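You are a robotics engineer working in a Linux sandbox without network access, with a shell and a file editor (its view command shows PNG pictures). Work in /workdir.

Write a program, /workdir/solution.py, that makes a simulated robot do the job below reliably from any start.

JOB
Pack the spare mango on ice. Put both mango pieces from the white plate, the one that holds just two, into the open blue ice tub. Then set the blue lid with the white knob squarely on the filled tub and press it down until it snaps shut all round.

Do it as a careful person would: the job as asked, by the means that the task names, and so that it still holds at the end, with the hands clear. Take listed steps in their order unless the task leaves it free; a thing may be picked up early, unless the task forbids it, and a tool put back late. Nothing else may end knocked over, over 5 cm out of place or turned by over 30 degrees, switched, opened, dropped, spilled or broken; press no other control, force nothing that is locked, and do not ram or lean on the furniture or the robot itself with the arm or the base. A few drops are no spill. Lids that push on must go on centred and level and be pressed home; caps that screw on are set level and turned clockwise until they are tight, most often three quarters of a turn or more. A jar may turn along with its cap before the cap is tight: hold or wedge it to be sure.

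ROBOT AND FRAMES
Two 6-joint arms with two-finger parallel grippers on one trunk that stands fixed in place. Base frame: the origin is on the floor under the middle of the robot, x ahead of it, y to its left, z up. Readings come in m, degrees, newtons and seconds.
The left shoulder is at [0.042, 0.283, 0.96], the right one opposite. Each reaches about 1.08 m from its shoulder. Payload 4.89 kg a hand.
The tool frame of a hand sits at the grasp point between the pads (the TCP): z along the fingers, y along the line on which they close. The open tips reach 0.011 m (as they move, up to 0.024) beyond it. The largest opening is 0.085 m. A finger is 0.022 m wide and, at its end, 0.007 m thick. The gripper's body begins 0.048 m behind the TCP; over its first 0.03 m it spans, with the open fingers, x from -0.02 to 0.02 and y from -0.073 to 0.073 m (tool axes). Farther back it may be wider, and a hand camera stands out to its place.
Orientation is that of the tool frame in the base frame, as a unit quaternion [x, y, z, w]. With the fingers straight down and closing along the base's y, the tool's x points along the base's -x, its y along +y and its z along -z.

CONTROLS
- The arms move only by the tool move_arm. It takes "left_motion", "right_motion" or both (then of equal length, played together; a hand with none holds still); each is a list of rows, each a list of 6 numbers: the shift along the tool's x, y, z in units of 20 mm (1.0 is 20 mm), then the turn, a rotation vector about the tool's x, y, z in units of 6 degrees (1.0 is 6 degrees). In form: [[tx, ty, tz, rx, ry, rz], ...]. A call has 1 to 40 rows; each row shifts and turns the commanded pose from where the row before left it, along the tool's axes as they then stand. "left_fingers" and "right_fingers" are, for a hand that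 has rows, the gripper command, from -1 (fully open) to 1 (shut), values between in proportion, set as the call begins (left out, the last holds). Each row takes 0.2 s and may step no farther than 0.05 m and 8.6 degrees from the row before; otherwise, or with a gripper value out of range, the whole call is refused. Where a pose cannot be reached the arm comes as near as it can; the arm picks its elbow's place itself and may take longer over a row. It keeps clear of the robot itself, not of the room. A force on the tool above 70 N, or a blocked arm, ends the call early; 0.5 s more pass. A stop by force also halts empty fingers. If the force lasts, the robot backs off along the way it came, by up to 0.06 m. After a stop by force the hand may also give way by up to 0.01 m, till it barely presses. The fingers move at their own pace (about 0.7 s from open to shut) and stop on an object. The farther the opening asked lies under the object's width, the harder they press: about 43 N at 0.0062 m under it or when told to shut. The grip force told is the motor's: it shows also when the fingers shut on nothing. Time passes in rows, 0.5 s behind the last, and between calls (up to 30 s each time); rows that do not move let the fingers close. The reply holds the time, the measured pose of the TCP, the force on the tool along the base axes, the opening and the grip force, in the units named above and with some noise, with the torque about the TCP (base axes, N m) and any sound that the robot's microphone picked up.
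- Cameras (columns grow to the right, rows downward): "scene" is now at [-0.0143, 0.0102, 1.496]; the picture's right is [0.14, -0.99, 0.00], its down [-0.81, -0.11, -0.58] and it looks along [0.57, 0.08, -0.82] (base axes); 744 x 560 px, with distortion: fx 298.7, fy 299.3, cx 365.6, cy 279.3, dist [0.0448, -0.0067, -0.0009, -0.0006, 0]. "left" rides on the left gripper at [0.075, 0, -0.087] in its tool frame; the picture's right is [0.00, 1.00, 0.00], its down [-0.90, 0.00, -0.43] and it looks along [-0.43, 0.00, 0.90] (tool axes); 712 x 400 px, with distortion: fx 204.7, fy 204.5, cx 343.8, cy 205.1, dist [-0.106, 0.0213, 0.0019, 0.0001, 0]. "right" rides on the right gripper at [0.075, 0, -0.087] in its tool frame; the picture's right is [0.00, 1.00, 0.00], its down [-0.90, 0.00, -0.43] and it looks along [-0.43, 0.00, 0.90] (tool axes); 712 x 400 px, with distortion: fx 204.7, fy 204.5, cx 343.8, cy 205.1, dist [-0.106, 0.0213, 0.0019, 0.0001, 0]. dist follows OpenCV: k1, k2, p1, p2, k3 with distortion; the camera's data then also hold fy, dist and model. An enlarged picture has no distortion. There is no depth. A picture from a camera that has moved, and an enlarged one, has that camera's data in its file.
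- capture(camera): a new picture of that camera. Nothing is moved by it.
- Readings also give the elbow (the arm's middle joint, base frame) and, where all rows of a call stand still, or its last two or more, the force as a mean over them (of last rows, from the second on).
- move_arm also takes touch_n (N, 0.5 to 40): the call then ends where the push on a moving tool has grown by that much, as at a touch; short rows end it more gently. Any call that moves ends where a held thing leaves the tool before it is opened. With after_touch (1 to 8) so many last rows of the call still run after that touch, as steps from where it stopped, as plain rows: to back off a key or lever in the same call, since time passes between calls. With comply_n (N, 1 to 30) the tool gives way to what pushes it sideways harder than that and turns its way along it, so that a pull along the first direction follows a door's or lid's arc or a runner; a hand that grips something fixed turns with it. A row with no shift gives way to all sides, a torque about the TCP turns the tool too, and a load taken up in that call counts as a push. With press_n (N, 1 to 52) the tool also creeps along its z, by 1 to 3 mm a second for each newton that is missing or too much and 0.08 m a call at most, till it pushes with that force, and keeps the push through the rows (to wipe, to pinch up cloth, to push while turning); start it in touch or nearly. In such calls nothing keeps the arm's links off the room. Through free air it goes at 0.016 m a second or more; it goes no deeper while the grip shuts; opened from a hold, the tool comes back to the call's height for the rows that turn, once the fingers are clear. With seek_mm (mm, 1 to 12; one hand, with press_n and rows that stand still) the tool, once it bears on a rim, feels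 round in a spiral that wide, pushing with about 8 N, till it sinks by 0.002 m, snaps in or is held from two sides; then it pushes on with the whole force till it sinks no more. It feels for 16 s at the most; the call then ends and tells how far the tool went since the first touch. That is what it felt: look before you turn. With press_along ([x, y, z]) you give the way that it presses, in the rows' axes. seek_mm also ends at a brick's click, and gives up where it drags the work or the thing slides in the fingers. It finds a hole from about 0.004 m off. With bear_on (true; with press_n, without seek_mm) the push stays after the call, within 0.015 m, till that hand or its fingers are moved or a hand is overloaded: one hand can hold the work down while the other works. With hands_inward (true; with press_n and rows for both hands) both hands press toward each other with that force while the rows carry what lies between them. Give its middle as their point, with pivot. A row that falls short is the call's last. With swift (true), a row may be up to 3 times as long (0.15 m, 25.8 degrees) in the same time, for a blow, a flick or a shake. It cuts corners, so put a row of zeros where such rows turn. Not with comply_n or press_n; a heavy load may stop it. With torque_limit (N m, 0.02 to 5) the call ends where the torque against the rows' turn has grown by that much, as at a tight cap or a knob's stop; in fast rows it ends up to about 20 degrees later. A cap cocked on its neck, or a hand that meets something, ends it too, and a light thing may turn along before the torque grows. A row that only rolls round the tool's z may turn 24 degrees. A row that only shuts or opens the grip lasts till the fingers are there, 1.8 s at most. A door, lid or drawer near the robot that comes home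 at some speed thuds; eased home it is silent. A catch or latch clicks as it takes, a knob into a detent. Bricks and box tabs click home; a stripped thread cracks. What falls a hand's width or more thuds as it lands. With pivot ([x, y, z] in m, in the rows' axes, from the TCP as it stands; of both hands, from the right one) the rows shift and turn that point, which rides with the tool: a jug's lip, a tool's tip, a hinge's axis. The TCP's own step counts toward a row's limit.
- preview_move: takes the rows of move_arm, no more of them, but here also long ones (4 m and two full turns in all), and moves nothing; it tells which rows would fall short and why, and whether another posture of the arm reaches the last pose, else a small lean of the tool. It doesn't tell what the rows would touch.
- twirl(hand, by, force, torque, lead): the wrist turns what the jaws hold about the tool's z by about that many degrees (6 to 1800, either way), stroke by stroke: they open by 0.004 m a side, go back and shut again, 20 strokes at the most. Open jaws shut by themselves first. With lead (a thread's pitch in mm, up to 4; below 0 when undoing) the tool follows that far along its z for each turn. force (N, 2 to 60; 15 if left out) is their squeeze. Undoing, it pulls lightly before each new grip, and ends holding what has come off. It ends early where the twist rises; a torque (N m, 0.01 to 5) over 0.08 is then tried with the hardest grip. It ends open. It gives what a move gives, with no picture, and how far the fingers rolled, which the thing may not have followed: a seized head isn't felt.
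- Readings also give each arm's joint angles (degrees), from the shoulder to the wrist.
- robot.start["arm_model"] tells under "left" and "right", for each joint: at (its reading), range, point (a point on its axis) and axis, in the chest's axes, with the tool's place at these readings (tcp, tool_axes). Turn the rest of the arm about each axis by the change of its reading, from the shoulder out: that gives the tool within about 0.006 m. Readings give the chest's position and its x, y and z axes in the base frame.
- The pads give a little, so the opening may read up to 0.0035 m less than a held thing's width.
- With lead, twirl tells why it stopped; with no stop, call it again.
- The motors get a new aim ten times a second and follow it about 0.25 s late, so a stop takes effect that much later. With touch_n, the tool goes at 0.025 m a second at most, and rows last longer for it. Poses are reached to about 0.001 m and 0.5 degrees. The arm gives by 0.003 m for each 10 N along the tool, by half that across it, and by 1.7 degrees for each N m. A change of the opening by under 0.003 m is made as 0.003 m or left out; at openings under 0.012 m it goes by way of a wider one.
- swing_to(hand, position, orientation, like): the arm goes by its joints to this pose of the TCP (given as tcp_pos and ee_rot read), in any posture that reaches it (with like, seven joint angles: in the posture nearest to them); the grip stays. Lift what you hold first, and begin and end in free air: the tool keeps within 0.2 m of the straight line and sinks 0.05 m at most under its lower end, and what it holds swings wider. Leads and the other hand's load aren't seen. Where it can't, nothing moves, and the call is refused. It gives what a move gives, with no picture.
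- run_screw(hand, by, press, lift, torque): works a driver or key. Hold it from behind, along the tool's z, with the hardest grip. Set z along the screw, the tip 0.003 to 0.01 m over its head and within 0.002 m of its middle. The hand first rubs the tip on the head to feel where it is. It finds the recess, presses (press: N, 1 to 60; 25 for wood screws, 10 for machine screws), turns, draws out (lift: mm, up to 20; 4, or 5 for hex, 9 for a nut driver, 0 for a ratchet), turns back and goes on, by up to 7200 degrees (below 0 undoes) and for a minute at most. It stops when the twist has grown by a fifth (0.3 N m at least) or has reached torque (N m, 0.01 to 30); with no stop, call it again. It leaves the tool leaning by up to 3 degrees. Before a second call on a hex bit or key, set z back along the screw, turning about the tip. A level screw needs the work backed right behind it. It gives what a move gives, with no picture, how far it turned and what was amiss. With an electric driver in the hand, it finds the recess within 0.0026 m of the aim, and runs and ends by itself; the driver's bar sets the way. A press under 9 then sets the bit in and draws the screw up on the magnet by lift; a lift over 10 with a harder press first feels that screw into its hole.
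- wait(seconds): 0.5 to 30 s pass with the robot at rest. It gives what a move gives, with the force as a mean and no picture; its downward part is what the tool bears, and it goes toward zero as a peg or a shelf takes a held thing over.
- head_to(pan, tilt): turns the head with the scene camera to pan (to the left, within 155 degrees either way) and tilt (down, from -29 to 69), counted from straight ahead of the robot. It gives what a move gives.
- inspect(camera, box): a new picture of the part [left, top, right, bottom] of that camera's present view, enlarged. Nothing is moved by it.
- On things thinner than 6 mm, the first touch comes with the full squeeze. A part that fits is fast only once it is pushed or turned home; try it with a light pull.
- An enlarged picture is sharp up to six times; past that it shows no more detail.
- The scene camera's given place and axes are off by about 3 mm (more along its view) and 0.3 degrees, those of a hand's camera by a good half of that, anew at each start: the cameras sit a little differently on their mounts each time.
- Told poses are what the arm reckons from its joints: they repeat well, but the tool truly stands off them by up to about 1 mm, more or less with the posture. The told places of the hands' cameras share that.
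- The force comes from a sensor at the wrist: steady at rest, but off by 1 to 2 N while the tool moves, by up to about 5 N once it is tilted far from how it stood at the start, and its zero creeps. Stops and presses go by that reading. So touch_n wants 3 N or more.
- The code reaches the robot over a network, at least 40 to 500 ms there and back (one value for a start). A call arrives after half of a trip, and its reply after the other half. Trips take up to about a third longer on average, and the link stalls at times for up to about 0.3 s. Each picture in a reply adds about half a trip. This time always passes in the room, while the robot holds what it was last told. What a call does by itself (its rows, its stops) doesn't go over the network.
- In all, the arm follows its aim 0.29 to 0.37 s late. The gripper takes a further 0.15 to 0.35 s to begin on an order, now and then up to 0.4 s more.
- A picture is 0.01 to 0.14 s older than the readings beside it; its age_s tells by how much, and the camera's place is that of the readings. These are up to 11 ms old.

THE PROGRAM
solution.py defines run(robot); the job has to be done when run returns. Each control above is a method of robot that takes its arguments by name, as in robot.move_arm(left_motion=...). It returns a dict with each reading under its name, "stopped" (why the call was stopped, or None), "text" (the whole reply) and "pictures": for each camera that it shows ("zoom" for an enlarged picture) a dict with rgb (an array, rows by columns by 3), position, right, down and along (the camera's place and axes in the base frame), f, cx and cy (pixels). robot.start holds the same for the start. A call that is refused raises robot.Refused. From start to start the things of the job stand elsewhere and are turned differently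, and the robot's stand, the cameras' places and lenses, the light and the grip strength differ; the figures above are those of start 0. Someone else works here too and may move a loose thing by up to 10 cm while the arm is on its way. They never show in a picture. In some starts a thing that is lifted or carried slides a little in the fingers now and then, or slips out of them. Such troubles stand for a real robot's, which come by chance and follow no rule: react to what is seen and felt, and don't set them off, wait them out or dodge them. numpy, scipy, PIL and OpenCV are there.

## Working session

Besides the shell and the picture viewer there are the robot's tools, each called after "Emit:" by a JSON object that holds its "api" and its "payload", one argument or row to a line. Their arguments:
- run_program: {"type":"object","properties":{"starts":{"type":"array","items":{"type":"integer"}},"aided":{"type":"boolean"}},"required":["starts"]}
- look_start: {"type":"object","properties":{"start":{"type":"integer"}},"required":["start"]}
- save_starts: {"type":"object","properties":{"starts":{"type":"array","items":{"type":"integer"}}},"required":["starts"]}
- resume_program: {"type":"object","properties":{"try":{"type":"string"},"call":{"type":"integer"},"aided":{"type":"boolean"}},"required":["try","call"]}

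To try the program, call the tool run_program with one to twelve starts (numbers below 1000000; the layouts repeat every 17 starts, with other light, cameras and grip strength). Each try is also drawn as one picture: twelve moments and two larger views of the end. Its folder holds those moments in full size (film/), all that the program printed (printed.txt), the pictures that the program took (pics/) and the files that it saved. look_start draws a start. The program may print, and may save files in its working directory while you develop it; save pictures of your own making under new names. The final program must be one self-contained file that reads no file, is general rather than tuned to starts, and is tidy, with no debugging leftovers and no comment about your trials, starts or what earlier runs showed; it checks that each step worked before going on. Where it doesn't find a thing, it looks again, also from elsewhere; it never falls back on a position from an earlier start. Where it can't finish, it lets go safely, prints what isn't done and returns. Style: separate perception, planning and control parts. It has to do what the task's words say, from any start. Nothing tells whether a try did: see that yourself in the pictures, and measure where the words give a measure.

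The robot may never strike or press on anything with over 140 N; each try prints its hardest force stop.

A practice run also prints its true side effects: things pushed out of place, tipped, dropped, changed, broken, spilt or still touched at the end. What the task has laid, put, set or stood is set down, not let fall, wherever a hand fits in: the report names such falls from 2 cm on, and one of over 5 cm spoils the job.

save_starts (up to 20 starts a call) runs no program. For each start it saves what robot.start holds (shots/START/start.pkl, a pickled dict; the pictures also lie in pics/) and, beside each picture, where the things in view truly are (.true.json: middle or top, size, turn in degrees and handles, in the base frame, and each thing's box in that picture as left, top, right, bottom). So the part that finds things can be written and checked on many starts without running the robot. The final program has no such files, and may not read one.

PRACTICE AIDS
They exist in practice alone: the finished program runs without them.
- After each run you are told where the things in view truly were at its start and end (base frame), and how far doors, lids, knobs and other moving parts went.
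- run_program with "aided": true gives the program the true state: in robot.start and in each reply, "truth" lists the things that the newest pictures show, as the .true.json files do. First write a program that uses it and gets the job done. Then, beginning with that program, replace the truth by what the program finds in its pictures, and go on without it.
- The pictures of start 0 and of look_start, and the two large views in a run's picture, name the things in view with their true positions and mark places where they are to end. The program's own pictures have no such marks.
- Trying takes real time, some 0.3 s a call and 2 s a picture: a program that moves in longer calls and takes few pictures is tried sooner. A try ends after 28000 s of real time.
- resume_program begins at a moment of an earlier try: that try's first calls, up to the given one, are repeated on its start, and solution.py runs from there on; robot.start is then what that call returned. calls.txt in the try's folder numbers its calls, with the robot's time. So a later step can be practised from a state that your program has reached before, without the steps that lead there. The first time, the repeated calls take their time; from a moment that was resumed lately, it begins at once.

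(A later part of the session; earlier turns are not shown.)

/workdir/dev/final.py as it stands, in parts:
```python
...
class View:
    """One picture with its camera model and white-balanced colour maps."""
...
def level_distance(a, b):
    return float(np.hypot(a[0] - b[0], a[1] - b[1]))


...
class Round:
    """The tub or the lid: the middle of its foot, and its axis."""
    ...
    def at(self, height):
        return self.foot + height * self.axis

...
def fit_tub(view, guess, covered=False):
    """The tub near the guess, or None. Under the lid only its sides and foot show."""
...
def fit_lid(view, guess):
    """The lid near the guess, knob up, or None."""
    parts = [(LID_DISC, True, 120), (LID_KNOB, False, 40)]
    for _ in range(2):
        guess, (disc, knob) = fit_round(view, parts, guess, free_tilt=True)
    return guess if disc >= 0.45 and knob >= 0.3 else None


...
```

View /workdir/dev/end_023.png

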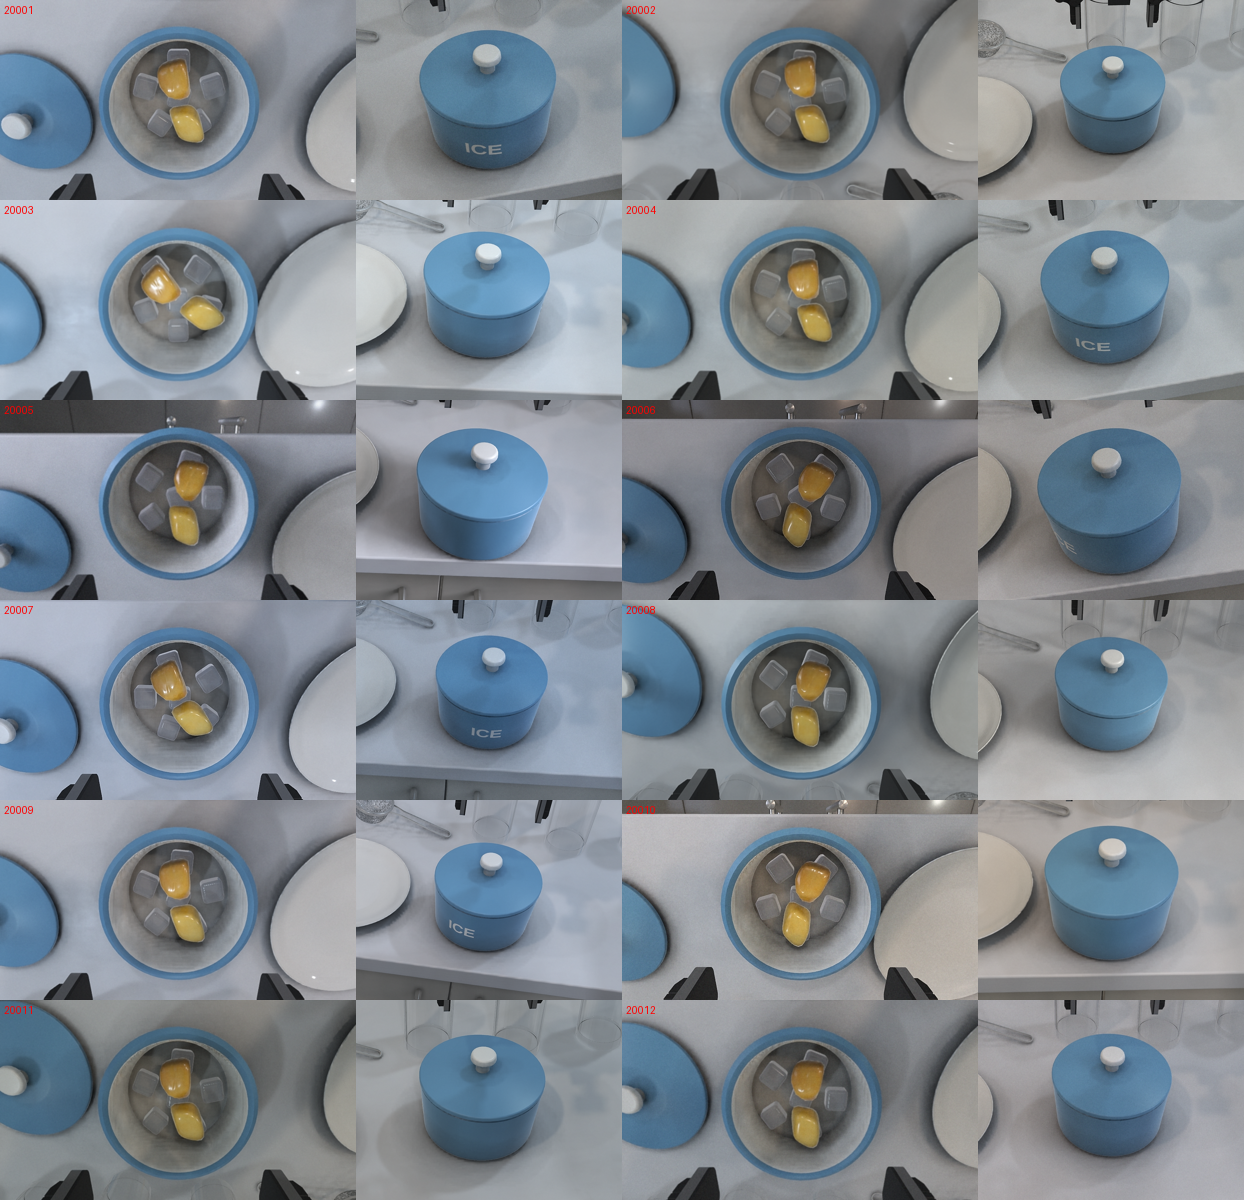

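Emit:
{"api": "run_program", "payload": {
  "starts": [20013,20014,20015,20016,20017,314159,271828,161803,577215,141421,693147,999983]
}}

```text
start 20013: the program ran to its end; ended at 220 s after 132 calls; force stops 0; side effects: none; picture: runs/024_start20013/film.png
truly, at the start (base frame, m): mango piece middle [0.608, 0.151, 0.867], turned -91.0 degrees; ice tub middle [0.633, -0.024, 0.888], turned -104.0 degrees; mango piece middle [0.61, 0.21, 0.867], turned -90.0 degrees; side plate middle [0.61, 0.18, 0.86], turned -90.0 degrees; mango piece middle [0.895, 0.282, 1.126], turned -67.0 degrees; mango piece middle [0.907, 0.31, 1.17], turned -100.0 degrees; spoon middle [0.765, 0.34, 0.859], turned -84.0 degrees; blender speed dial middle [0.845, 0.3, 0.936], turned to 0.0 degrees (shut 0.0, open 120.0); tea strainer middle [0.785, 0.125, 0.874], turned 78.0 degrees; mango piece middle [0.918, 0.291, 1.109], turned 113.0 degrees; ice tub lid middle [0.61, -0.25, 0.871], turned -90.0 degrees; blender jar middle [0.927, 0.32, 1.116], turned 123.0 degrees; mango piece middle [0.947, 0.281, 1.14], turned -165.0 degrees; pulse button middle [0.853, 0.319, 0.902], slid to -0.0 (shut 0.0, open 0.003); clear filler cap middle [0.94, 0.3, 1.243], turned 123.0 degrees; blender lid middle [0.94, 0.3, 1.234], turned 123.0 degrees
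truly, at the end (base frame, m): mango piece middle [0.61, -0.026, 0.891], turned 9.0 degrees; ice tub middle [0.633, -0.024, 0.888], turned -104.0 degrees; mango piece middle [0.657, -0.012, 0.892], turned 25.0 degrees
truly, parts that move: blender speed dial turns from 0 (shut) to 120 (open) degrees: 0 at the start, 0 to 0 on the way, 0 at the end; pulse button slides from 0 (shut) to 3 (open) mm: -0 at the start, -0 to -0 on the way, -0 at the end; left counter cupboard door turns from 0 (shut) to 108 (open) degrees: 0 at the start, 0 to 0 on the way, 0 at the end; right counter cupboard door turns from 0 (shut) to 108 (open) degrees: 0 at the start, 0 to 0 on the way, 0 at the end
Both mango pieces are in the tub and its lid is snapped shut.

start 20014: the program ran to its end; ended at 167 s after 126 calls; force stops 0; side effects: none; picture: runs/024_start20014/film.png
truly, at the start (base frame, m): mango piece middle [0.558, 0.102, 0.867], turned -91.0 degrees; ice tub middle [0.512, -0.117, 0.888], turned 118.0 degrees; mango piece middle [0.56, 0.16, 0.867], turned -90.0 degrees; ice tub lid middle [0.56, -0.3, 0.871], turned -90.0 degrees; side plate middle [0.56, 0.13, 0.86], turned -90.0 degrees; drinking glass middle [0.74, -0.32, 0.912], turned -50.0 degrees; drinking glass middle [0.75, -0.45, 0.912], turned -30.0 degrees; drinking glass middle [0.725, -0.2, 0.912], turned -70.0 degrees; ice cube middle [0.546, -0.134, 0.87], turned -26.0 degrees; ice cube middle [0.512, -0.117, 0.87], turned 118.0 degrees; mango piece middle [0.845, 0.233, 1.126], turned -67.0 degrees; mango piece middle [0.857, 0.26, 1.17], turned -100.0 degrees; mango piece middle [0.868, 0.241, 1.109], turned 113.0 degrees; tea strainer middle [0.735, 0.075, 0.874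], turned 78.0 degrees; mango piece middle [0.886, 0.245, 1.164], turned 124.0 degrees
truly, at the end (base frame, m): mango piece middle [0.49, -0.121, 0.891], turned 19.0 degrees; ice tub middle [0.512, -0.118, 0.888], turned 118.0 degrees; mango piece middle [0.533, -0.102, 0.892], turned 32.0 degrees; ice tub lid middle [0.512, -0.118, 0.943], turned -90.0 degrees; ice cube middle [0.507, -0.155, 0.87], turned -98.0 degrees; drinking glass middle [0.75, -0.45, 0.912], turned -30.0 degrees
truly, parts that move: blender speed dial turns from 0 (shut) to 120 (open) degrees: 0 at the start, 0 to 0 on the way, 0 at the end; pulse button slides from 0 (shut) to 3 (open) mm: -0 at the start, -0 to -0 on the way, -0 at the end; right counter cupboard door turns from 0 (shut) to 108 (open) degrees: 0 at the start, 0 to 0 on the way, 0 at the end
Both mango pieces are in the tub and its lid is snapped shut.

start 20015: the program ran to its end; ended at 209 s after 133 calls; force stops 0; side effects: none; picture: runs/024_start20015/film.png
truly, at the start (base frame, m): mango piece middle [0.608, 0.201, 0.867], turned -91.0 degrees; ice tub middle [0.6, 0.033, 0.888], turned 94.0 degrees; mango piece middle [0.61, 0.26, 0.867], turned -90.0 degrees; side plate middle [0.61, 0.23, 0.86], turned -90.0 degrees; ice tub lid middle [0.61, -0.2, 0.871], turned -90.0 degrees; drinking glass middle [0.775, -0.1, 0.912], turned -70.0 degrees; drinking glass middle [0.79, -0.22, 0.912], turned -50.0 degrees; mango piece middle [0.895, 0.332, 1.126], turned -67.0 degrees; tea strainer middle [0.785, 0.175, 0.874], turned 78.0 degrees; spoon middle [0.765, 0.39, 0.859], turned -84.0 degrees; drinking glass middle [0.785, 0.02, 0.912], turned -90.0 degrees; blender speed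 dial middle [0.845, 0.35, 0.936], turned to 0.0 degrees (shut 0.0, open 120.0); mango piece middle [0.907, 0.36, 1.17], turned -100.0 degrees; mango piece middle [0.918, 0.341, 1.109], turned 113.0 degrees; drinking glass middle [0.8, -0.35, 0.912], turned -30.0 degrees; pulse button middle [0.853, 0.369, 0.902], slid to -0.0 (shut 0.0, open 0.003)
truly, at the end (base frame, m): mango piece middle [0.579, 0.035, 0.891], turned 3.0 degrees; ice tub middle [0.6, 0.032, 0.888], turned 94.0 degrees; mango piece middle [0.624, 0.039, 0.892], turned 7.0 degrees; side plate middle [0.61, 0.23, 0.86], turned -90.0 degrees
truly, parts that move: blender speed dial turns from 0 (shut) to 120 (open) degrees: 0 at the start, 0 to 0 on the way, 0 at the end; pulse button slides from 0 (shut) to 3 (open) mm: -0 at the start, -0 to -0 on the way, -0 at the end; left counter cupboard door turns from 0 (shut) to 108 (open) degrees: 0 at the start, 0 to 0 on the way, 0 at the end; right counter cupboard door turns from 0 (shut) to 108 (open) degrees: 0 at the start, 0 to 0 on the way, 0 at the end
Both mango pieces are in the tub and its lid is snapped shut.

start 20016: the program ran to its end; ended at 175 s after 125 calls; force stops 0; side effects: none; picture: runs/024_start20016/film.png
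truly, at the start (base frame, m): mango piece middle [0.608, 0.152, 0.867], turned -91.0 degrees; ice tub middle [0.577, -0.043, 0.888], turned 129.0 degrees; mango piece middle [0.61, 0.21, 0.867], turned -90.0 degrees; side plate middle [0.61, 0.18, 0.86], turned -90.0 degrees; ice tub lid middle [0.61, -0.25, 0.871], turned -90.0 degrees
truly, at the end (base frame, m): mango piece middle [0.557, -0.058, 0.891], turned 24.0 degrees; ice tub middle [0.577, -0.043, 0.888], turned 129.0 degrees; mango piece middle [0.594, -0.023, 0.892], turned 44.0 degrees
truly, parts that move: blender speed dial turns from 0 (shut) to 120 (open) degrees: 0 at the start, 0 to 0 on the way, 0 at the end; pulse button slides from 0 (shut) to 3 (open) mm: -0 at the start, -0 to -0 on the way, -0 at the end; left counter cupboard door turns from 0 (shut) to 108 (open) degrees: 0 at the start, 0 to 0 on the way, 0 at the end; right counter cupboard door turns from 0 (shut) to 108 (open) degrees: 0 at the start, 0 to 0 on the way, 0 at the end
Both mango pieces are in the tub and its lid is snapped shut.

start 20017: the program ran to its end; ended at 199 s after 128 calls; force stops 0; side effects: none; picture: runs/024_start20017/film.png
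truly, at the start (base frame, m): mango piece middle [0.608, 0.151, 0.867], turned -91.0 degrees; ice tub middle [0.546, -0.054, 0.888], turned -24.0 degrees; mango piece middle [0.61, 0.21, 0.867], turned -90.0 degrees; side plate middle [0.61, 0.18, 0.86], turned -90.0 degrees; ice tub lid middle [0.61, -0.25, 0.871], turned -90.0 degrees; ice cube middle [0.546, -0.054, 0.87], turned -24.0 degrees; ice cube middle [0.571, -0.026, 0.87], turned 48.0 degrees; drinking glass middle [0.775, -0.15, 0.912], turned -70.0 degrees; mango piece middle [0.895, 0.282, 1.126], turned -67.0 degrees; mango piece middle [0.907, 0.31, 1.17], turned -100.0 degrees; drinking glass middle [0.79, -0.27, 0.912], turned -50.0 degrees; mango piece middle [0.918, 0.291, 1.109], turned 113.0 degrees; tea strainer middle [0.785, 0.125, 0.874], turned 78.0 degrees; blender speed dial middle [0.845, 0.3, 0.936], turned to 0.0 degrees (shut 0.0, open 120.0); spoon middle [0.765, 0.34, 0.859], turned -84.0 degrees; drinking glass middle [0.785, -0.03, 0.912], turned -90.0 degrees
truly, at the end (base frame, m): mango piece middle [0.524, -0.063, 0.891], turned 23.0 degrees; ice tub middle [0.546, -0.054, 0.888], turned -24.0 degrees; mango piece middle [0.566, -0.041, 0.891], turned 36.0 degrees
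truly, parts that move: blender speed dial turns from 0 (shut) to 120 (open) degrees: 0 at the start, 0 to 0 on the way, 0 at the end; pulse button slides from 0 (shut) to 3 (open) mm: -0 at the start, -0 to -0 on the way, -0 at the end; left counter cupboard door turns from 0 (shut) to 108 (open) degrees: 0 at the start, 0 to 0 on the way, 0 at the end; right counter cupboard door turns from 0 (shut) to 108 (open) degrees: 0 at the start, 0 to 0 on the way, 0 at the end
Both mango pieces are in the tub and its lid is snapped shut.

start 314159: the program ran to its end; ended at 167 s after 129 calls; force stops 0; side effects: none; picture: runs/024_start314159/film.png
truly, at the start (base frame, m): mango piece middle [0.558, 0.151, 0.867], turned -91.0 degrees; ice tub middle [0.578, -0.063, 0.888], turned 86.0 degrees; mango piece middle [0.56, 0.21, 0.867], turned -90.0 degrees; side plate middle [0.56, 0.18, 0.86], turned -90.0 degrees; ice tub lid middle [0.56, -0.25, 0.871], turned -90.0 degrees; drinking glass middle [0.74, -0.27, 0.912], turned -50.0 degrees; mango piece middle [0.845, 0.282, 1.126], turned -67.0 degrees; drinking glass middle [0.725, -0.15, 0.912], turned -70.0 degrees; mango piece middle [0.857, 0.31, 1.17], turned -100.0 degrees
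truly, at the end (base frame, m): mango piece middle [0.556, -0.057, 0.891], turned -9.0 degrees; ice tub middle [0.577, -0.065, 0.888], turned 86.0 degrees; mango piece middle [0.602, -0.06, 0.892], turned 0.0 degrees
truly, parts that move: blender speed dial turns from 0 (shut) to 120 (open) degrees: 0 at the start, 0 to 0 on the way, 0 at the end; pulse button slides from 0 (shut) to 3 (open) mm: -0 at the start, -0 to -0 on the way, -0 at the end; left counter cupboard door turns from 0 (shut) to 108 (open) degrees: 0 at the start, 0 to 0 on the way, 0 at the end; right counter cupboard door turns from 0 (shut) to 108 (open) degrees: 0 at the start, 0 to 0 on the way, 0 at the end
Both mango pieces are in the tub and its lid is snapped shut.

start 271828: the program ran to its end; ended at 196 s after 131 calls; force stops 0; side effects: none; picture: runs/024_start271828/film.png
truly, at the start (base frame, m): mango piece middle [0.608, 0.151, 0.867], turned -91.0 degrees; ice tub middle [0.577, -0.05, 0.888], turned -92.0 degrees; mango piece middle [0.61, 0.21, 0.867], turned -90.0 degrees; ice tub lid middle [0.61, -0.25, 0.871], turned -90.0 degrees; drinking glass middle [0.775, -0.15, 0.912], turned -70.0 degrees; side plate middle [0.61, 0.18, 0.86], turned -90.0 degrees; drinking glass middle [0.79, -0.27, 0.912], turned -50.0 degrees; mango piece middle [0.907, 0.31, 1.17], turned -100.0 degrees; drinking glass middle [0.785, -0.03, 0.912], turned -90.0 degrees; mango piece middle [0.918, 0.291, 1.109], turned 113.0 degrees; clear filler cap middle [0.94, 0.3, 1.243], turned 123.0 degrees; blender lid middle [0.94, 0.3, 1.234], turned 123.0 degrees; blender speed dial middle [0.845, 0.3, 0.936], turned to 0.0 degrees (shut 0.0, open 120.0); drinking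 glass middle [0.8, -0.4, 0.912], turned -30.0 degrees; mango piece middle [0.947, 0.281, 1.14], turned -165.0 degrees; tea strainer middle [0.785, 0.125, 0.874], turned 78.0 degrees
truly, at the end (base frame, m): mango piece middle [0.556, -0.059, 0.891], turned 22.0 degrees; ice tub middle [0.577, -0.051, 0.888], turned -92.0 degrees; mango piece middle [0.598, -0.035, 0.891], turned 40.0 degrees
truly, parts that move: blender speed dial turns from 0 (shut) to 120 (open) degrees: 0 at the start, 0 to 0 on the way, 0 at the end; pulse button slides from 0 (shut) to 3 (open) mm: -0 at the start, -0 to -0 on the way, -0 at the end; left counter cupboard door turns from 0 (shut) to 108 (open) degrees: 0 at the start, 0 to 0 on the way, 0 at the end; right counter cupboard door turns from 0 (shut) to 108 (open) degrees: 0 at the start, 0 to 0 on the way, 0 at the end
Both mango pieces are in the tub and its lid is snapped shut.

start 161803: the program ran to its end; ended at 174 s after 126 calls; force stops 0; side effects: none; picture: runs/024_start161803/film.png
truly, at the start (base frame, m): mango piece middle [0.558, 0.202, 0.867], turned -91.0 degrees; ice tub middle [0.508, 0.018, 0.888], turned -145.0 degrees; mango piece middle [0.56, 0.26, 0.867], turned -90.0 degrees; ice tub lid middle [0.56, -0.2, 0.871], turned -90.0 degrees; drinking glass middle [0.74, -0.22, 0.912], turned -50.0 degrees; drinking glass middle [0.725, -0.1, 0.912], turned -70.0 degrees; side plate middle [0.56, 0.23, 0.86], turned -90.0 degrees; drinking glass middle [0.75, -0.35, 0.912], turned -30.0 degrees; mango piece middle [0.845, 0.333, 1.126], turned -67.0 degrees; drinking glass middle [0.735, 0.02, 0.912], turned -90.0 degrees; mango piece middle [0.857, 0.36, 1.17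], turned -100.0 degrees; mango piece middle [0.868, 0.341, 1.109], turned 113.0 degrees; blender speed dial middle [0.795, 0.35, 0.936], turned to 0.0 degrees (shut 0.0, open 120.0); mango piece middle [0.881, 0.355, 1.156], turned -106.0 degrees; spoon middle [0.715, 0.39, 0.859], turned -84.0 degrees; mango piece middle [0.886, 0.345, 1.164], turned 124.0 degrees
truly, at the end (base frame, m): mango piece middle [0.49, 0.005, 0.891], turned 39.0 degrees; ice tub middle [0.508, 0.018, 0.888], turned -145.0 degrees; mango piece middle [0.533, 0.015, 0.892], turned -13.0 degrees; side plate middle [0.56, 0.23, 0.86], turned -90.0 degrees
truly, parts that move: blender speed dial turns from 0 (shut) to 120 (open) degrees: 0 at the start, 0 to 0 on the way, 0 at the end; pulse button slides from 0 (shut) to 3 (open) mm: -0 at the start, -0 to -0 on the way, -0 at the end; left counter cupboard door turns from 0 (shut) to 108 (open) degrees: 0 at the start, 0 to 0 on the way, 0 at the end; right counter cupboard door turns from 0 (shut) to 108 (open) degrees: 0 at the start, 0 to 0 on the way, 0 at the end
Both mango pieces are in the tub and its lid is snapped shut.

start 577215: the program ran to its end; ended at 190 s after 135 calls; force stops 0; side effects: none; picture: runs/024_start577215/film.png
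truly, at the start (base frame, m): mango piece middle [0.558, 0.202, 0.867], turned -91.0 degrees; ice tub middle [0.508, 0.018, 0.888], turned -145.0 degrees; mango piece middle [0.56, 0.26, 0.867], turned -90.0 degrees; ice tub lid middle [0.56, -0.2, 0.871], turned -90.0 degrees; ice cube middle [0.519, -0.018, 0.87], turned -73.0 degrees; drinking glass middle [0.725, -0.1, 0.912], turned -70.0 degrees; drinking glass middle [0.74, -0.22, 0.912], turned -50.0 degrees; side plate middle [0.56, 0.23, 0.86], turned -90.0 degrees; ice cube middle [0.52, 0.054, 0.87], turned 71.0 degrees; drinking glass middle [0.735, 0.02, 0.912], turned -90.0 degrees; drinking glass middle [0.75, -0.35, 0.912], turned -30.0 degrees; mango piece middle [0.845, 0.333, 1.126], turned -67.0 degrees; mango piece middle [0.857, 0.36, 1.17], turned -100.0 degrees; mango piece middle [0.868, 0.341, 1.109], turned 113.0 degrees; blender speed dial middle [0.795, 0.35, 0.936], turned to 0.0 degrees (shut 0.0, open 120.0); spoon middle [0.715, 0.39, 0.859], turned -84.0 degrees
truly, at the end (base frame, m): mango piece middle [0.489, 0.039, 0.891], turned -41.0 degrees; ice tub middle [0.508, 0.017, 0.888], turned -145.0 degrees; mango piece middle [0.534, 0.015, 0.892], turned -12.0 degrees; side plate middle [0.56, 0.23, 0.86], turned -90.0 degrees
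truly, parts that move: blender speed dial turns from 0 (shut) to 120 (open) degrees: 0 at the start, 0 to 0 on the way, 0 at the end; pulse button slides from 0 (shut) to 3 (open) mm: -0 at the start, -0 to -0 on the way, -0 at the end; right counter cupboard door turns from 0 (shut) to 108 (open) degrees: 0 at the start, 0 to 0 on the way, 0 at the end
Both mango pieces are in the tub and its lid is snapped shut.

start 141421: the program ran to its end; ended at 177 s after 123 calls; force stops 0; side effects: none; picture: runs/024_start141421/film.png
truly, at the start (base frame, m): mango piece middle [0.608, 0.152, 0.867], turned -91.0 degrees; ice tub middle [0.577, -0.05, 0.888], turned -92.0 degrees; mango piece middle [0.61, 0.21, 0.867], turned -90.0 degrees; ice tub lid middle [0.61, -0.25, 0.871], turned -90.0 degrees; side plate middle [0.61, 0.18, 0.86], turned -90.0 degrees
truly, at the end (base frame, m): mango piece middle [0.554, -0.059, 0.891], turned 19.0 degrees; ice tub middle [0.576, -0.049, 0.888], turned -92.0 degrees; mango piece middle [0.591, -0.028, 0.892], turned 39.0 degrees
truly, parts that move: blender speed dial turns from 0 (shut) to 120 (open) degrees: 0 at the start, 0 to 0 on the way, 0 at the end; pulse button slides from 0 (shut) to 3 (open) mm: -0 at the start, -0 to -0 on the way, -0 at the end; left counter cupboard door turns from 0 (shut) to 108 (open) degrees: 0 at the start, 0 to 0 on the way, 0 at the end; right counter cupboard door turns from 0 (shut) to 108 (open) degrees: 0 at the start, 0 to 0 on the way, 0 at the end
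Both mango pieces are in the tub and its lid is snapped shut.

start 693147: the program ran to its end; ended at 168 s after 131 calls; force stops 0; side effects: none; picture: runs/024_start693147/film.png
truly, at the start (base frame, m): mango piece middle [0.608, 0.202, 0.867], turned -91.0 degrees; ice tub middle [0.6, 0.033, 0.888], turned 94.0 degrees; mango piece middle [0.61, 0.26, 0.867], turned -90.0 degrees; ice tub lid middle [0.61, -0.2, 0.871], turned -90.0 degrees; drinking glass middle [0.775, -0.1, 0.912], turned -70.0 degrees; drinking glass middle [0.79, -0.22, 0.912], turned -50.0 degrees; side plate middle [0.61, 0.23, 0.86], turned -90.0 degrees; drinking glass middle [0.785, 0.02, 0.912], turned -90.0 degrees; drinking glass middle [0.8, -0.35, 0.912], turned -30.0 degrees; mango piece middle [0.895, 0.333, 1.126], turned -67.0 degrees; mango piece middle [0.907, 0.36, 1.17], turned -100.0 degrees
truly, at the end (base frame, m): mango piece middle [0.578, 0.034, 0.891], turned 3.0 degrees; ice tub middle [0.599, 0.032, 0.888], turned 94.0 degrees; mango piece middle [0.624, 0.039, 0.891], turned 11.0 degrees; side plate middle [0.61, 0.23, 0.86], turned -90.0 degrees
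truly, parts that move: blender speed dial turns from 0 (shut) to 120 (open) degrees: 0 at the start, 0 to 0 on the way, 0 at the end; pulse button slides from 0 (shut) to 3 (open) mm: -0 at the start, -0 to -0 on the way, -0 at the end; left counter cupboard door turns from 0 (shut) to 108 (open) degrees: 0 at the start, 0 to 0 on the way, 0 at the end; right counter cupboard door turns from 0 (shut) to 108 (open) degrees: 0 at the start, 0 to 0 on the way, 0 at the end
Both mango pieces are in the tub and its lid is snapped shut.

start 999983: the program ran to its end; ended at 243 s after 132 calls; force stops 0; side effects: none; picture: runs/024_start999983/film.png
truly, at the start (base frame, m): mango piece middle [0.608, 0.102, 0.867], turned -91.0 degrees; ice tub middle [0.58, -0.121, 0.888], turned -107.0 degrees; mango piece middle [0.61, 0.16, 0.867], turned -90.0 degrees; ice tub lid middle [0.61, -0.3, 0.871], turned -90.0 degrees; drinking glass middle [0.775, -0.2, 0.912], turned -70.0 degrees; drinking glass middle [0.79, -0.32, 0.912], turned -50.0 degrees; drinking glass middle [0.785, -0.08, 0.912], turned -90.0 degrees; drinking glass middle [0.8, -0.45, 0.912], turned -30.0 degrees; side plate middle [0.61, 0.13, 0.86], turned -90.0 degrees
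truly, at the end (base frame, m): mango piece middle [0.559, -0.107, 0.89], turned -21.0 degrees; ice tub middle [0.579, -0.121, 0.888], turned -107.0 degrees; mango piece middle [0.603, -0.134, 0.892], turned -37.0 degrees
truly, parts that move: blender speed dial turns from 0 (shut) to 120 (open) degrees: 0 at the start, 0 to 0 on the way, 0 at the end; pulse button slides from 0 (shut) to 3 (open) mm: -0 at the start, -0 to -0 on the way, -0 at the end; left counter cupboard door turns from 0 (shut) to 108 (open) degrees: 0 at the start, 0 to 0 on the way, 0 at the end; right counter cupboard door turns from 0 (shut) to 108 (open) degrees: 0 at the start, 0 to 0 on the way, 0 at the end
Both mango pieces are in the tub and its lid is snapped shut.
```

```bash
cd /workdir; python3 dev/endmont.py 024
cat > dev/endmeas.py <<'EOF'
import sys, glob, json
import numpy as np
from PIL import Image
sys.path.insert(0, '/workdir/dev')
import final as S
def load(p, cam):
    d = json.load(open(p[:-4] + '.json'))
    d['rgb'] = np.array(Image.open(p).convert('RGB'))
    return S.View(d, cam)
for run in sys.argv[1:]:
  for folder in sorted(glob.glob(f'/workdir/runs/{run}_start*')):
    pics = sorted(glob.glob(folder + '/pics/*.png'))
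    pairs = [(pics[k-1], p) for k, p in enumerate(pics) if p.endswith('zoom.png')]
    right = [z for b, z in pairs if b.endswith('right.png')]
    scene = [z for b, z in pairs if b.endswith('scene.png')]
    # final hand zoom
    v = load(right[-1], 'right')
    tcp = v.position + np.array([0.075, 0, -0.087])
    lid = S.fit_lid(v, S.Round(np.array([tcp[0], tcp[1], 0.922])))
    c = load(scene[-1], 'scene')
    l2 = S.fit_lid(c, lid)
    tub = l2 and S.fit_tub(c, S.Round(l2.at(S.LID_PLUG - S.TUB_HEIGHT)), covered=True)
    held = []
    for z in right:
        w = load(z, 'right')
        t = w.position + np.array([0.075, 0, -0.087])
        if abs(t[2] - (0.85 + S.LID_CARRY)) < 0.012:
            h = S.fit_lid(w, S.Round(t - [0, 0, S.KNOB_GRIP]))
            if h is not None and S.level_distance(h.foot, t) < 0.02:
                held.append(round(h.tilt, 1))
    calls = [l.split() for l in open(folder + '/calls.txt')]
    names = [c_[-1] for c_ in calls if c_ and c_[0].isdigit()]
    caps = [k for k, n in enumerate(names) if n == 'capture']
    between = caps[-2] - caps[-3] - 1     # feel_down, presses, rise/travel
    print(folder.split('start')[-1], 'hand tilt %.2f' % lid.tilt, 'z %.4f' % lid.foot[2],
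          'scene tilt %.2f' % l2.tilt if l2 else None,
          'offset mm %.1f' % (1000 * S.level_distance(l2.foot, tub.foot)) if tub else None,
          'held tilt', held, 'calls in press', between, 'right zooms', len(right))
EOF
python3 dev/endmeas.py 023 024; rm -rf dev/__pycache__
```

```text
20001 hand tilt 0.31 z 0.9195 scene tilt 0.17 offset mm 0.5 held tilt [0.3] calls in press 7 right zooms 4
20002 hand tilt 0.11 z 0.9214 scene tilt 0.34 offset mm 0.7 held tilt [0.2] calls in press 7 right zooms 4
20003 hand tilt 0.13 z 0.9251 scene tilt 0.66 offset mm 0.5 held tilt [7.0] calls in press 8 right zooms 4
20004 hand tilt 0.03 z 0.9250 scene tilt 0.28 offset mm 0.7 held tilt [0.2] calls in press 7 right zooms 4
20005 hand tilt 0.06 z 0.9222 scene tilt 0.42 offset mm 0.5 held tilt [0.2] calls in press 5 right zooms 4
20006 hand tilt 0.03 z 0.9219 scene tilt 0.33 offset mm 0.9 held tilt [0.5] calls in press 8 right zooms 4
20007 hand tilt 0.13 z 0.9248 scene tilt 0.48 offset mm 0.4 held tilt [0.2] calls in press 7 right zooms 4
20008 hand tilt 0.15 z 0.9222 scene tilt 0.31 offset mm 0.8 held tilt [0.3] calls in press 7 right zooms 4
20009 hand tilt 0.16 z 0.9201 scene tilt 0.39 offset mm 0.1 held tilt [0.1] calls in press 7 right zooms 4
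20010 hand tilt 0.21 z 0.9243 scene tilt 0.27 offset mm 0.5 held tilt [0.4] calls in press 8 right zooms 4
20011 hand tilt 0.27 z 0.9192 scene tilt 0.55 offset mm 0.1 held tilt [0.5] calls in press 5 right zooms 4
20012 hand tilt 0.43 z 0.9178 scene tilt 0.50 offset mm 0.5 held tilt [0.5] calls in press 7 right zooms 4
141421 hand tilt 0.24 z 0.9242 scene tilt 0.14 offset mm 0.8 held tilt [0.3] calls in press 5 right zooms 4
161803 hand tilt 0.14 z 0.9206 scene tilt 0.35 offset mm 0.8 held tilt [0.2] calls in press 7 right zooms 4
20013 hand tilt 0.13 z 0.9244 scene tilt 0.40 offset mm 0.4 held tilt [0.6] calls in press 8 right zooms 4
20014 hand tilt 0.04 z 0.9193 scene tilt 0.33 offset mm 0.8 held tilt [1.1] calls in press 7 right zooms 4
20015 hand tilt 0.19 z 0.9248 scene tilt 0.36 offset mm 0.3 held tilt [0.4] calls in press 8 right zooms 4
20016 hand tilt 0.34 z 0.9221 scene tilt 0.16 offset mm 0.7 held tilt [4.6] calls in press 7 right zooms 4
20017 hand tilt 0.17 z 0.9208 scene tilt 0.22 offset mm 0.6 held tilt [0.7] calls in press 5 right zooms 4
271828 hand tilt 0.14 z 0.9233 scene tilt 0.11 offset mm 0.6 held tilt [0.8] calls in press 8 right zooms 4
314159 hand tilt 0.25 z 0.9216 scene tilt 0.30 offset mm 0.5 held tilt [3.2] calls in press 7 right zooms 4
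577215 hand tilt 0.26 z 0.9203 scene tilt 0.14 offset mm 0.9 held tilt [0.3] calls in press 7 right zooms 4
693147 hand tilt 0.22 z 0.9227 scene tilt 0.34 offset mm 0.5 held tilt [0.9] calls in press 7 right zooms 4
999983 hand tilt 0.24 z 0.9227 scene tilt 0.57 offset mm 0.5 held tilt [0.3] calls in press 7 right zooms 4
```

View /workdir/dev/end_024.png

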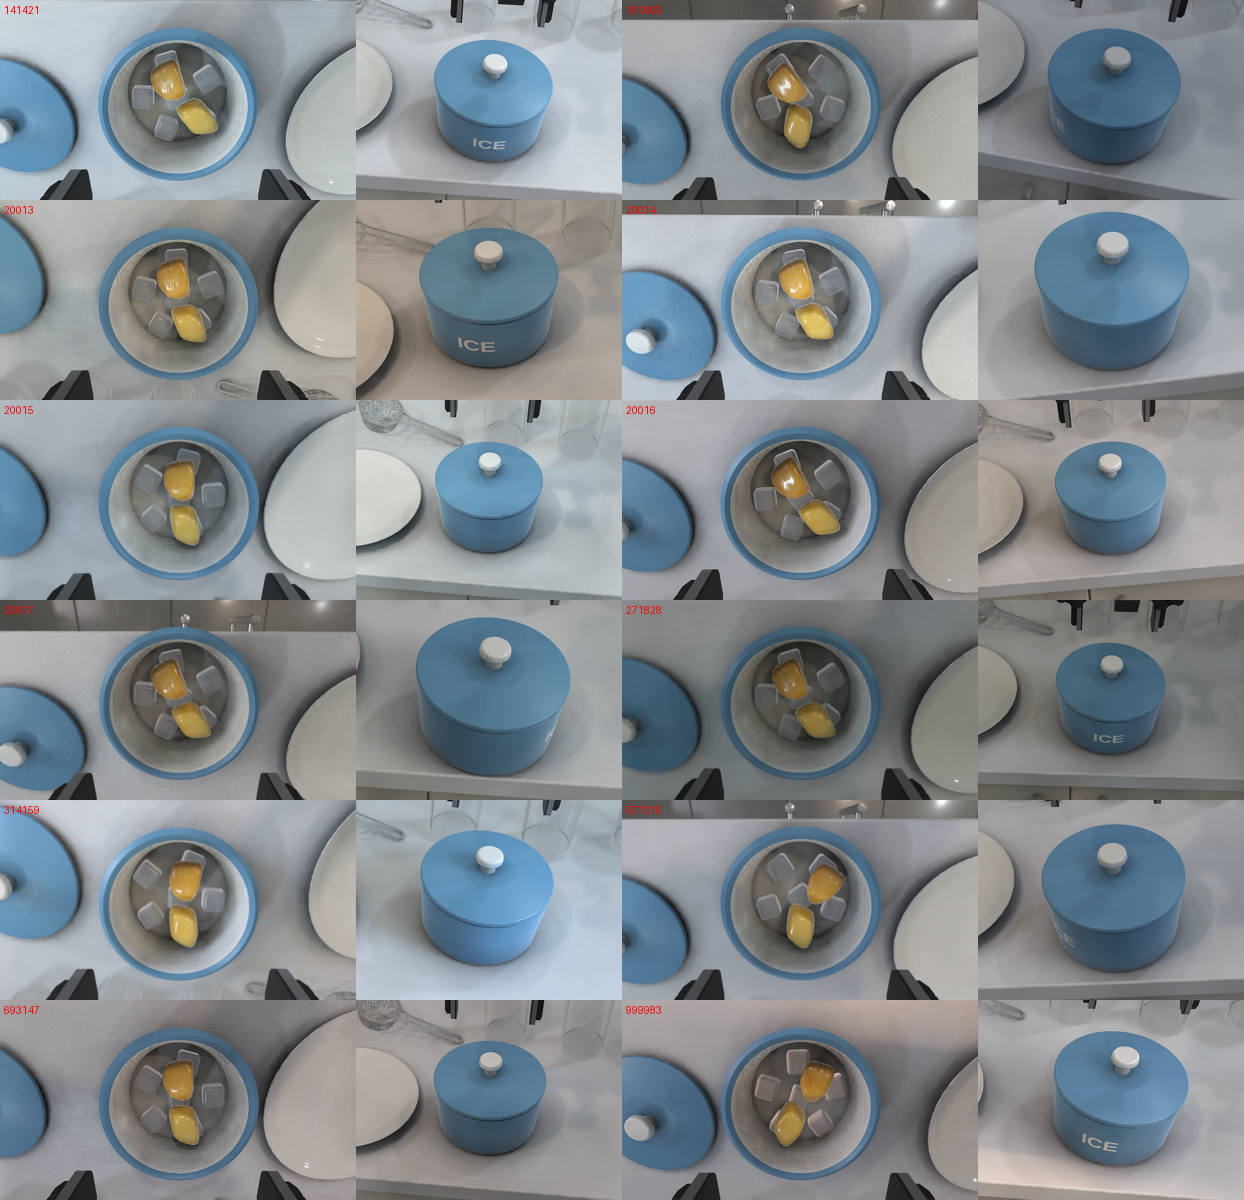

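```bash
cd /workdir; cat dev/proxy.py | head -60; for d in runs/0*_start*; do if [ -f $d/log.txt ]; then s=$(grep -i -m1 snap $d/log.txt | cut -c1-260); [ -n "$s" ] && echo "$(basename $d) $s"; fi; done | cut -c1-200 | tail -55
```

```text
# ---- development wrapper: logs readings and true changes (never part of the final program)
import sys as _sys, pickle as _pickle, traceback as _tb
class _Proxy:
    NAMES = ('mango piece', 'ice tub lid', 'ice tub', 'side plate')
    def __init__(s, robot):
        s._r = robot; s.start = robot.start; s.Refused = robot.Refused; s.n = 0; s.known = []; s.clock = 0; s.last = None
        s.f = open('log.txt', 'w')
        s.note('start', {}, robot.start)
    def note(s, name, kw, r):
        st = [f.name for f in _tb.extract_stack() if f.name not in ('f', 'note', '_play', 'run', '<module>', '__init__', 'look', 'zoom')]
        k = max([i for i, n in enumerate(st) if n in ('survey', 'pack_pieces', 'close_tub', 'withdraw')] + [len(st) - 1] * (name == 'start'))
        tag = '.'.join(st[k + 1:]) or st[k] if st else ''
        line = '#%d %s %s' % (s.n, tag, name if name != 'move_arm' else '')
        if name in ('capture', 'inspect'): line += ' ' + kw['camera']
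        if name in ('move_arm', 'wait'):
            s.clock = r['clock']
            for side in ('left', 'right'):
                if side + '_motion' in kw:
                    line += '%s t%.1f p%s F%s w%.1f g%.1f' % (side[0], r['clock'], r[side+'_tcp_pos'], r[side+'_ft_force'], r[side+'_grip_width']*1000, r[side+'_grip_force'])
                    if side + '_fingers' in kw: line += ' ask%.2f' % ((1 - kw[side+'_fingers']) * 42.5)
        if r.get('stopped'): line += ' STOP ' + r['stopped'][:70]
        if r.get('heard'): line += ' HEARD ' + str(r['heard'])
        tr = [t for t in r.get('truth', []) if 'size' in t and t['centre'][2] < 1.08]
        for t in tr:
            if t['name'] not in s.NAMES or t['centre'][1] > 0.45 or t['centre'][0] > 0.9: continue
            if not any(k['name'] == t['name'] and np.linalg.norm(np.subtract(k['centre'], t['centre'])) < 0.0015 and abs(k['tilt']-t['tilt']) < 2 and abs(k['yaw']-t['yaw']) < 3 for k in s.known):
                line += ' [%s %s y%d t%d]' % (t['name'].split()[-1], t['centre'], t['yaw'], t['tilt'])
        names = {t['name'] for t in tr}
        s.known = tr + [k for k in s.known if k['name'] not in names or k['name'] == 'mango piece'][:12]
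        print(line, file=s.f, flush=True)
        for c, p in r.get('pictures', {}).items():
            d = {k: v for k, v in p.items() if k != 'rgb'}
            d['jpg'] = cv2.imencode('.png', p['rgb'])[1]; d['truth'] = tr; d['call'] = s.n; d['camera'] = kw.get('camera', c); d['kind'] = c
            d['tag'] = tag; d['last'] = s.last
            with open('pic_%03d_%s.pkl' % (s.n, c), 'wb') as f: _pickle.dump(d, f)
        if 'left_tcp_pos' in r: s.last = {k: v for k, v in r.items() if k.startswith(('left_', 'right_'))}
    def __getattr__(s, name):
        def f(**kw):
            r = getattr(s._r, name)(**kw); s.n += 1; s.note(name, kw, r); return r
        return f
_run = run
def run(robot):
    p = _Proxy(robot)
    _run(p)
    print('calls', p.n, 'clock', p.clock)
014_start16 #115 press_lid.press r t178.6 p[0.5775, -0.0645, 0.988] F[-3.8, -2.5, 16.9] w0.0 g31.1 HEARD snap [lid [0.577, -0.065, 0.943] y-90 t0]
014_start17 #119 press_lid.press r t186.1 p[0.6318, -0.027, 0.9887] F[-3.1, -2.3, 28.8] w0.0 g20.2 HEARD snap
014_start7 #117 press_lid.press r t163.4 p[0.5784, -0.0428, 0.9883] F[-5.4, -6.5, 38.0] w0.0 g32.6 HEARD snap
014_start9 #113 press_lid.press r t159.4 p[0.5791, -0.1228, 0.9887] F[-6.3, -3.5, 39.2] w0.0 g28.1 HEARD snap
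015_start101 #119 press_lid.press r t182.7 p[0.5773, -0.0637, 0.9881] F[-2.1, -1.6, 17.4] w0.0 g28.8 HEARD snap
015_start102 #126 press_lid.press r t211.9 p[0.6302, -0.0308, 0.9888] F[-3.2, -2.8, 28.3] w0.0 g20.2 HEARD snap
015_start103 #128 press_lid.press r t225.4 p[0.6112, -0.0591, 0.9872] F[-3.3, -0.7, 28.2] w0.0 g23.2 HEARD snap
015_start104 #122 press_lid.press r t210.6 p[0.63, -0.13, 0.9883] F[-1.4, -0.5, 27.9] w0.0 g11.4 HEARD snap
015_start105 #119 press_lid.press r t200.7 p[0.6143, -0.0681, 0.988] F[-5.1, -3.6, 38.6] w0.0 g31.7 HEARD snap
015_start106 #121 press_lid.press r t186.7 p[0.6339, -0.0262, 0.9885] F[-2.9, -2.7, 29.2] w0.0 g32.7 HEARD snap
015_start107 #122 press_lid.press r t178.6 p[0.5091, -0.1176, 0.9879] F[-5.4, -3.1, 30.1] w0.0 g33.5 HEARD snap
015_start108 #123 press_lid.press r t175.2 p[0.5992, 0.0302, 0.988] F[-3.3, -0.9, 37.9] w0.0 g11.9 HEARD snap
015_start109 #123 press_lid.press r t190.1 p[0.5764, -0.0441, 0.988] F[-4.5, -0.7, 27.6] w0.0 g17.5 HEARD snap
015_start110 #128 press_lid.press r t184.5 p[0.5475, -0.0555, 0.9877] F[-3.1, -1.1, 28.4] w0.0 g12.0 HEARD snap
015_start111 #119 press_lid.press r t201.4 p[0.5809, -0.1215, 0.9883] F[-2.8, -1.5, 17.3] w0.0 g26.5 HEARD snap
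015_start112 #119 press_lid.press r t201.0 p[0.6259, -0.035, 0.9884] F[-3.6, -2.8, 27.8] w0.0 g12.8 HEARD snap
016_start10222 #120 press_lid.press r t194.2 p[0.5127, -0.1179, 0.9881] F[-4.9, -2.9, 27.9] w0.0 g30.8 HEARD snap
016_start11223 #123 press_lid.press r t192.4 p[0.6121, -0.0669, 0.9881] F[-3.7, -2.0, 29.5] w0.0 g27.1 HEARD snap
016_start1214 #122 press_lid.press r t172.5 p[0.5764, -0.0415, 0.9883] F[-1.1, -0.8, 27.7] w0.0 g12.4 HEARD snap
016_start12224 #119 press_lid.press r t184.0 p[0.6182, -0.0577, 0.9882] F[-3.8, -2.6, 29.2] w0.0 g27.0 HEARD snap
016_start213 #116 press_lid.press r t170.3 p[0.5788, -0.1197, 0.9881] F[-6.5, -2.3, 39.2] w0.0 g21.4 HEARD snap
016_start3215 #117 press_lid.press r t177.2 p[0.6309, -0.1297, 0.9886] F[-3.3, -1.8, 28.1] w0.0 g34.0 HEARD snap
016_start4216 #120 press_lid.press r t163.2 p[0.6306, -0.0292, 0.9881] F[-4.6, -3.9, 39.3] w0.0 g29.6 HEARD snap
016_start5217 #120 press_lid.press r t163.2 p[0.5751, -0.0488, 0.9875] F[-4.0, -3.2, 27.5] w0.0 g10.2 HEARD snap
016_start6218 #123 press_lid.press r t172.5 p[0.5938, -0.087, 0.9884] F[-2.9, -1.4, 17.4] w0.0 g32.7 HEARD snap
016_start7219 #125 press_lid.press r t187.0 p[0.6385, -0.0613, 0.9876] F[-3.0, -2.9, 29.1] w0.0 g24.5 HEARD snap
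016_start9221 #123 press_lid.press r t175.4 p[0.5776, -0.0435, 0.9885] F[-3.6, -3.5, 28.5] w0.0 g10.8 HEARD snap
017_start8220 #133 press_lid.press r t183.9 p[0.581, -0.1186, 0.9882] F[-4.2, -2.0, 28.9] w0.0 g22.5 HEARD snap
018_start24 #166 press_lid.press r t242.9 p[0.5775, -0.0447, 0.9881] F[-3.8, -3.4, 28.1] w0.0 g21.7 HEARD snap
018_start25 #157 press_lid.press r t258.9 p[0.5441, -0.0534, 0.9877] F[-5.5, -3.5, 27.9] w0.0 g23.9 HEARD snap
019_start26 #146 press_lid.press r t223.2 p[0.5804, -0.1219, 0.9886] F[-2.7, -2.7, 28.3] w0.0 g11.0 HEARD snap [lid [0.579, -0.121, 0.943] y-90 t0]
019_start27 #161 press_lid.press r t249.0 p[0.6273, -0.0355, 0.9881] F[-3.8, -2.8, 27.3] w0.0 g17.2 HEARD snap
019_start28 #116 press_lid.press r t151.2 p[0.6415, -0.0606, 0.9883] F[-3.4, 0.0, 27.9] w0.0 g25.9 HEARD snap
019_start29 #129 press_lid.press r t235.4 p[0.5305, -0.0941, 0.9879] F[-6.6, -4.3, 40.0] w0.0 g12.9 HEARD snap
019_start30 #129 press_lid.press r t208.3 p[0.5919, -0.0874, 0.9887] F[-5.9, -3.1, 28.5] w0.0 g31.0 HEARD snap
019_start31 #134 press_lid.press r t190.7 p[0.5067, 0.0208, 0.9883] F[-2.2, -4.2, 39.7] w0.0 g30.9 HEARD snap
019_start32 #137 press_lid.press r t232.4 p[0.5747, -0.0474, 0.9882] F[-3.7, -2.7, 27.5] w0.0 g23.2 HEARD snap
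019_start33 #144 press_lid.press r t194.3 p[0.5764, -0.0604, 0.9881] F[-3.4, -2.4, 28.0] w0.0 g19.9 HEARD snap
019_start34 #137 press_lid.press r t180.3 p[0.6339, -0.0311, 0.9875] F[-4.9, -2.5, 39.9] w0.0 g22.0 HEARD snap
019_start35 #147 press_lid.press r t244.3 p[0.6117, -0.0575, 0.9885] F[-3.4, -2.1, 26.7] w0.0 g16.2 HEARD snap
020_start36 #136 press_lid.press r t226.7 p[0.6276, -0.1294, 0.9886] F[-3.6, -1.3, 18.3] w0.0 g13.9 HEARD snap [lid [0.63, -0.131, 0.943] y-90 t0]
020_start37 #120 press_lid.press r t213.5 p[0.6156, -0.0664, 0.9882] F[-3.7, -0.7, 27.6] w0.0 g27.2 HEARD snap
020_start38 #131 press_lid.press r t172.6 p[0.6309, -0.0262, 0.9881] F[-4.9, -2.9, 37.7] w0.0 g24.2 HEARD snap
020_start39 #120 press_lid.press r t157.2 p[0.5122, -0.1157, 0.988] F[-2.5, -0.1, 27.4] w0.0 g24.7 HEARD snap
020_start40 #130 press_lid.press r t192.3 p[0.5998, 0.0323, 0.9873] F[-2.2, -2.2, 38.1] w0.0 g11.7 HEARD snap
020_start41 #124 press_lid.press r t171.1 p[0.5754, -0.0444, 0.988] F[-5.5, -3.4, 28.4] w0.0 g23.0 HEARD snap
020_start42 #128 press_lid.press r t217.4 p[0.5475, -0.0521, 0.9884] F[-3.7, -3.3, 26.4] w0.0 g23.8 HEARD snap
020_start43 #153 press_lid.press r t204.2 p[0.5795, -0.122, 0.9882] F[-3.5, -3.8, 27.2] w0.0 g13.9 HEARD snap
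020_start44 #127 press_lid.press r t209.4 p[0.6297, -0.0344, 0.9889] F[-2.3, -0.9, 18.5] w0.0 g30.7 HEARD snap [lid [0.629, -0.034, 0.943] y-90 t0]
020_start45 #147 press_lid.press r t198.2 p[0.64, -0.062, 0.9883] F[-4.4, -0.7, 28.1] w0.0 g23.1 HEARD snap
020_start46 #145 press_lid.press r t211.4 p[0.532, -0.0914, 0.988] F[-7.4, -3.3, 39.8] w0.0 g32.1 HEARD snap
020_start47 #139 press_lid.press r t184.7 p[0.5952, -0.0861, 0.9883] F[-3.6, -2.0, 28.4] w0.0 g24.2 HEARD snap
021_start43 #121 press_lid.press r t177.7 p[0.5791, -0.1206, 0.9879] F[-2.9, 0.0, 29.2] w0.0 g14.0 HEARD snap
021_start48 #116 press_lid.press r t182.2 p[0.5074, 0.016, 0.9876] F[-4.9, -5.2, 38.9] w0.0 g33.9 HEARD snap
022_start48 #116 press_lid.press r t181.7 p[0.507, 0.0156, 0.9878] F[-4.8, -4.9, 38.9] w0.0 g34.2 HEARD snap
```

```bash
cd /workdir; for s in 023_start20003 023_start20005 023_start20006; do echo $s; tail -17 runs/$s/calls.txt | awk 'NR>1{printf "%s(%.1f) ", $4, $2-p} {p=$2} END{print ""}'; done
```

```text
023_start20003
capture(0.2) move_arm(2.9) move_arm(1.4) move_arm(1.4) move_arm(1.3) move_arm(1.4) move_arm(1.2) move_arm(1.0) move_arm(1.5) capture(0.2) inspect(0.4) capture(0.3) inspect(0.3) move_arm(1.7) move_arm(3.6) move_arm(1.0) 
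023_start20005
capture(0.3) inspect(0.3) move_arm(1.4) capture(0.2) move_arm(2.5) move_arm(1.5) move_arm(1.4) move_arm(1.4) move_arm(1.8) capture(0.1) inspect(0.5) capture(0.3) inspect(0.3) move_arm(2.0) move_arm(3.3) move_arm(1.1) 
023_start20006
capture(0.1) move_arm(2.5) move_arm(1.4) move_arm(1.3) move_arm(1.4) move_arm(1.4) move_arm(1.1) move_arm(1.0) move_arm(1.6) capture(0.2) inspect(0.3) capture(0.2) inspect(0.2) move_arm(1.9) move_arm(3.6) move_arm(1.0) 
```

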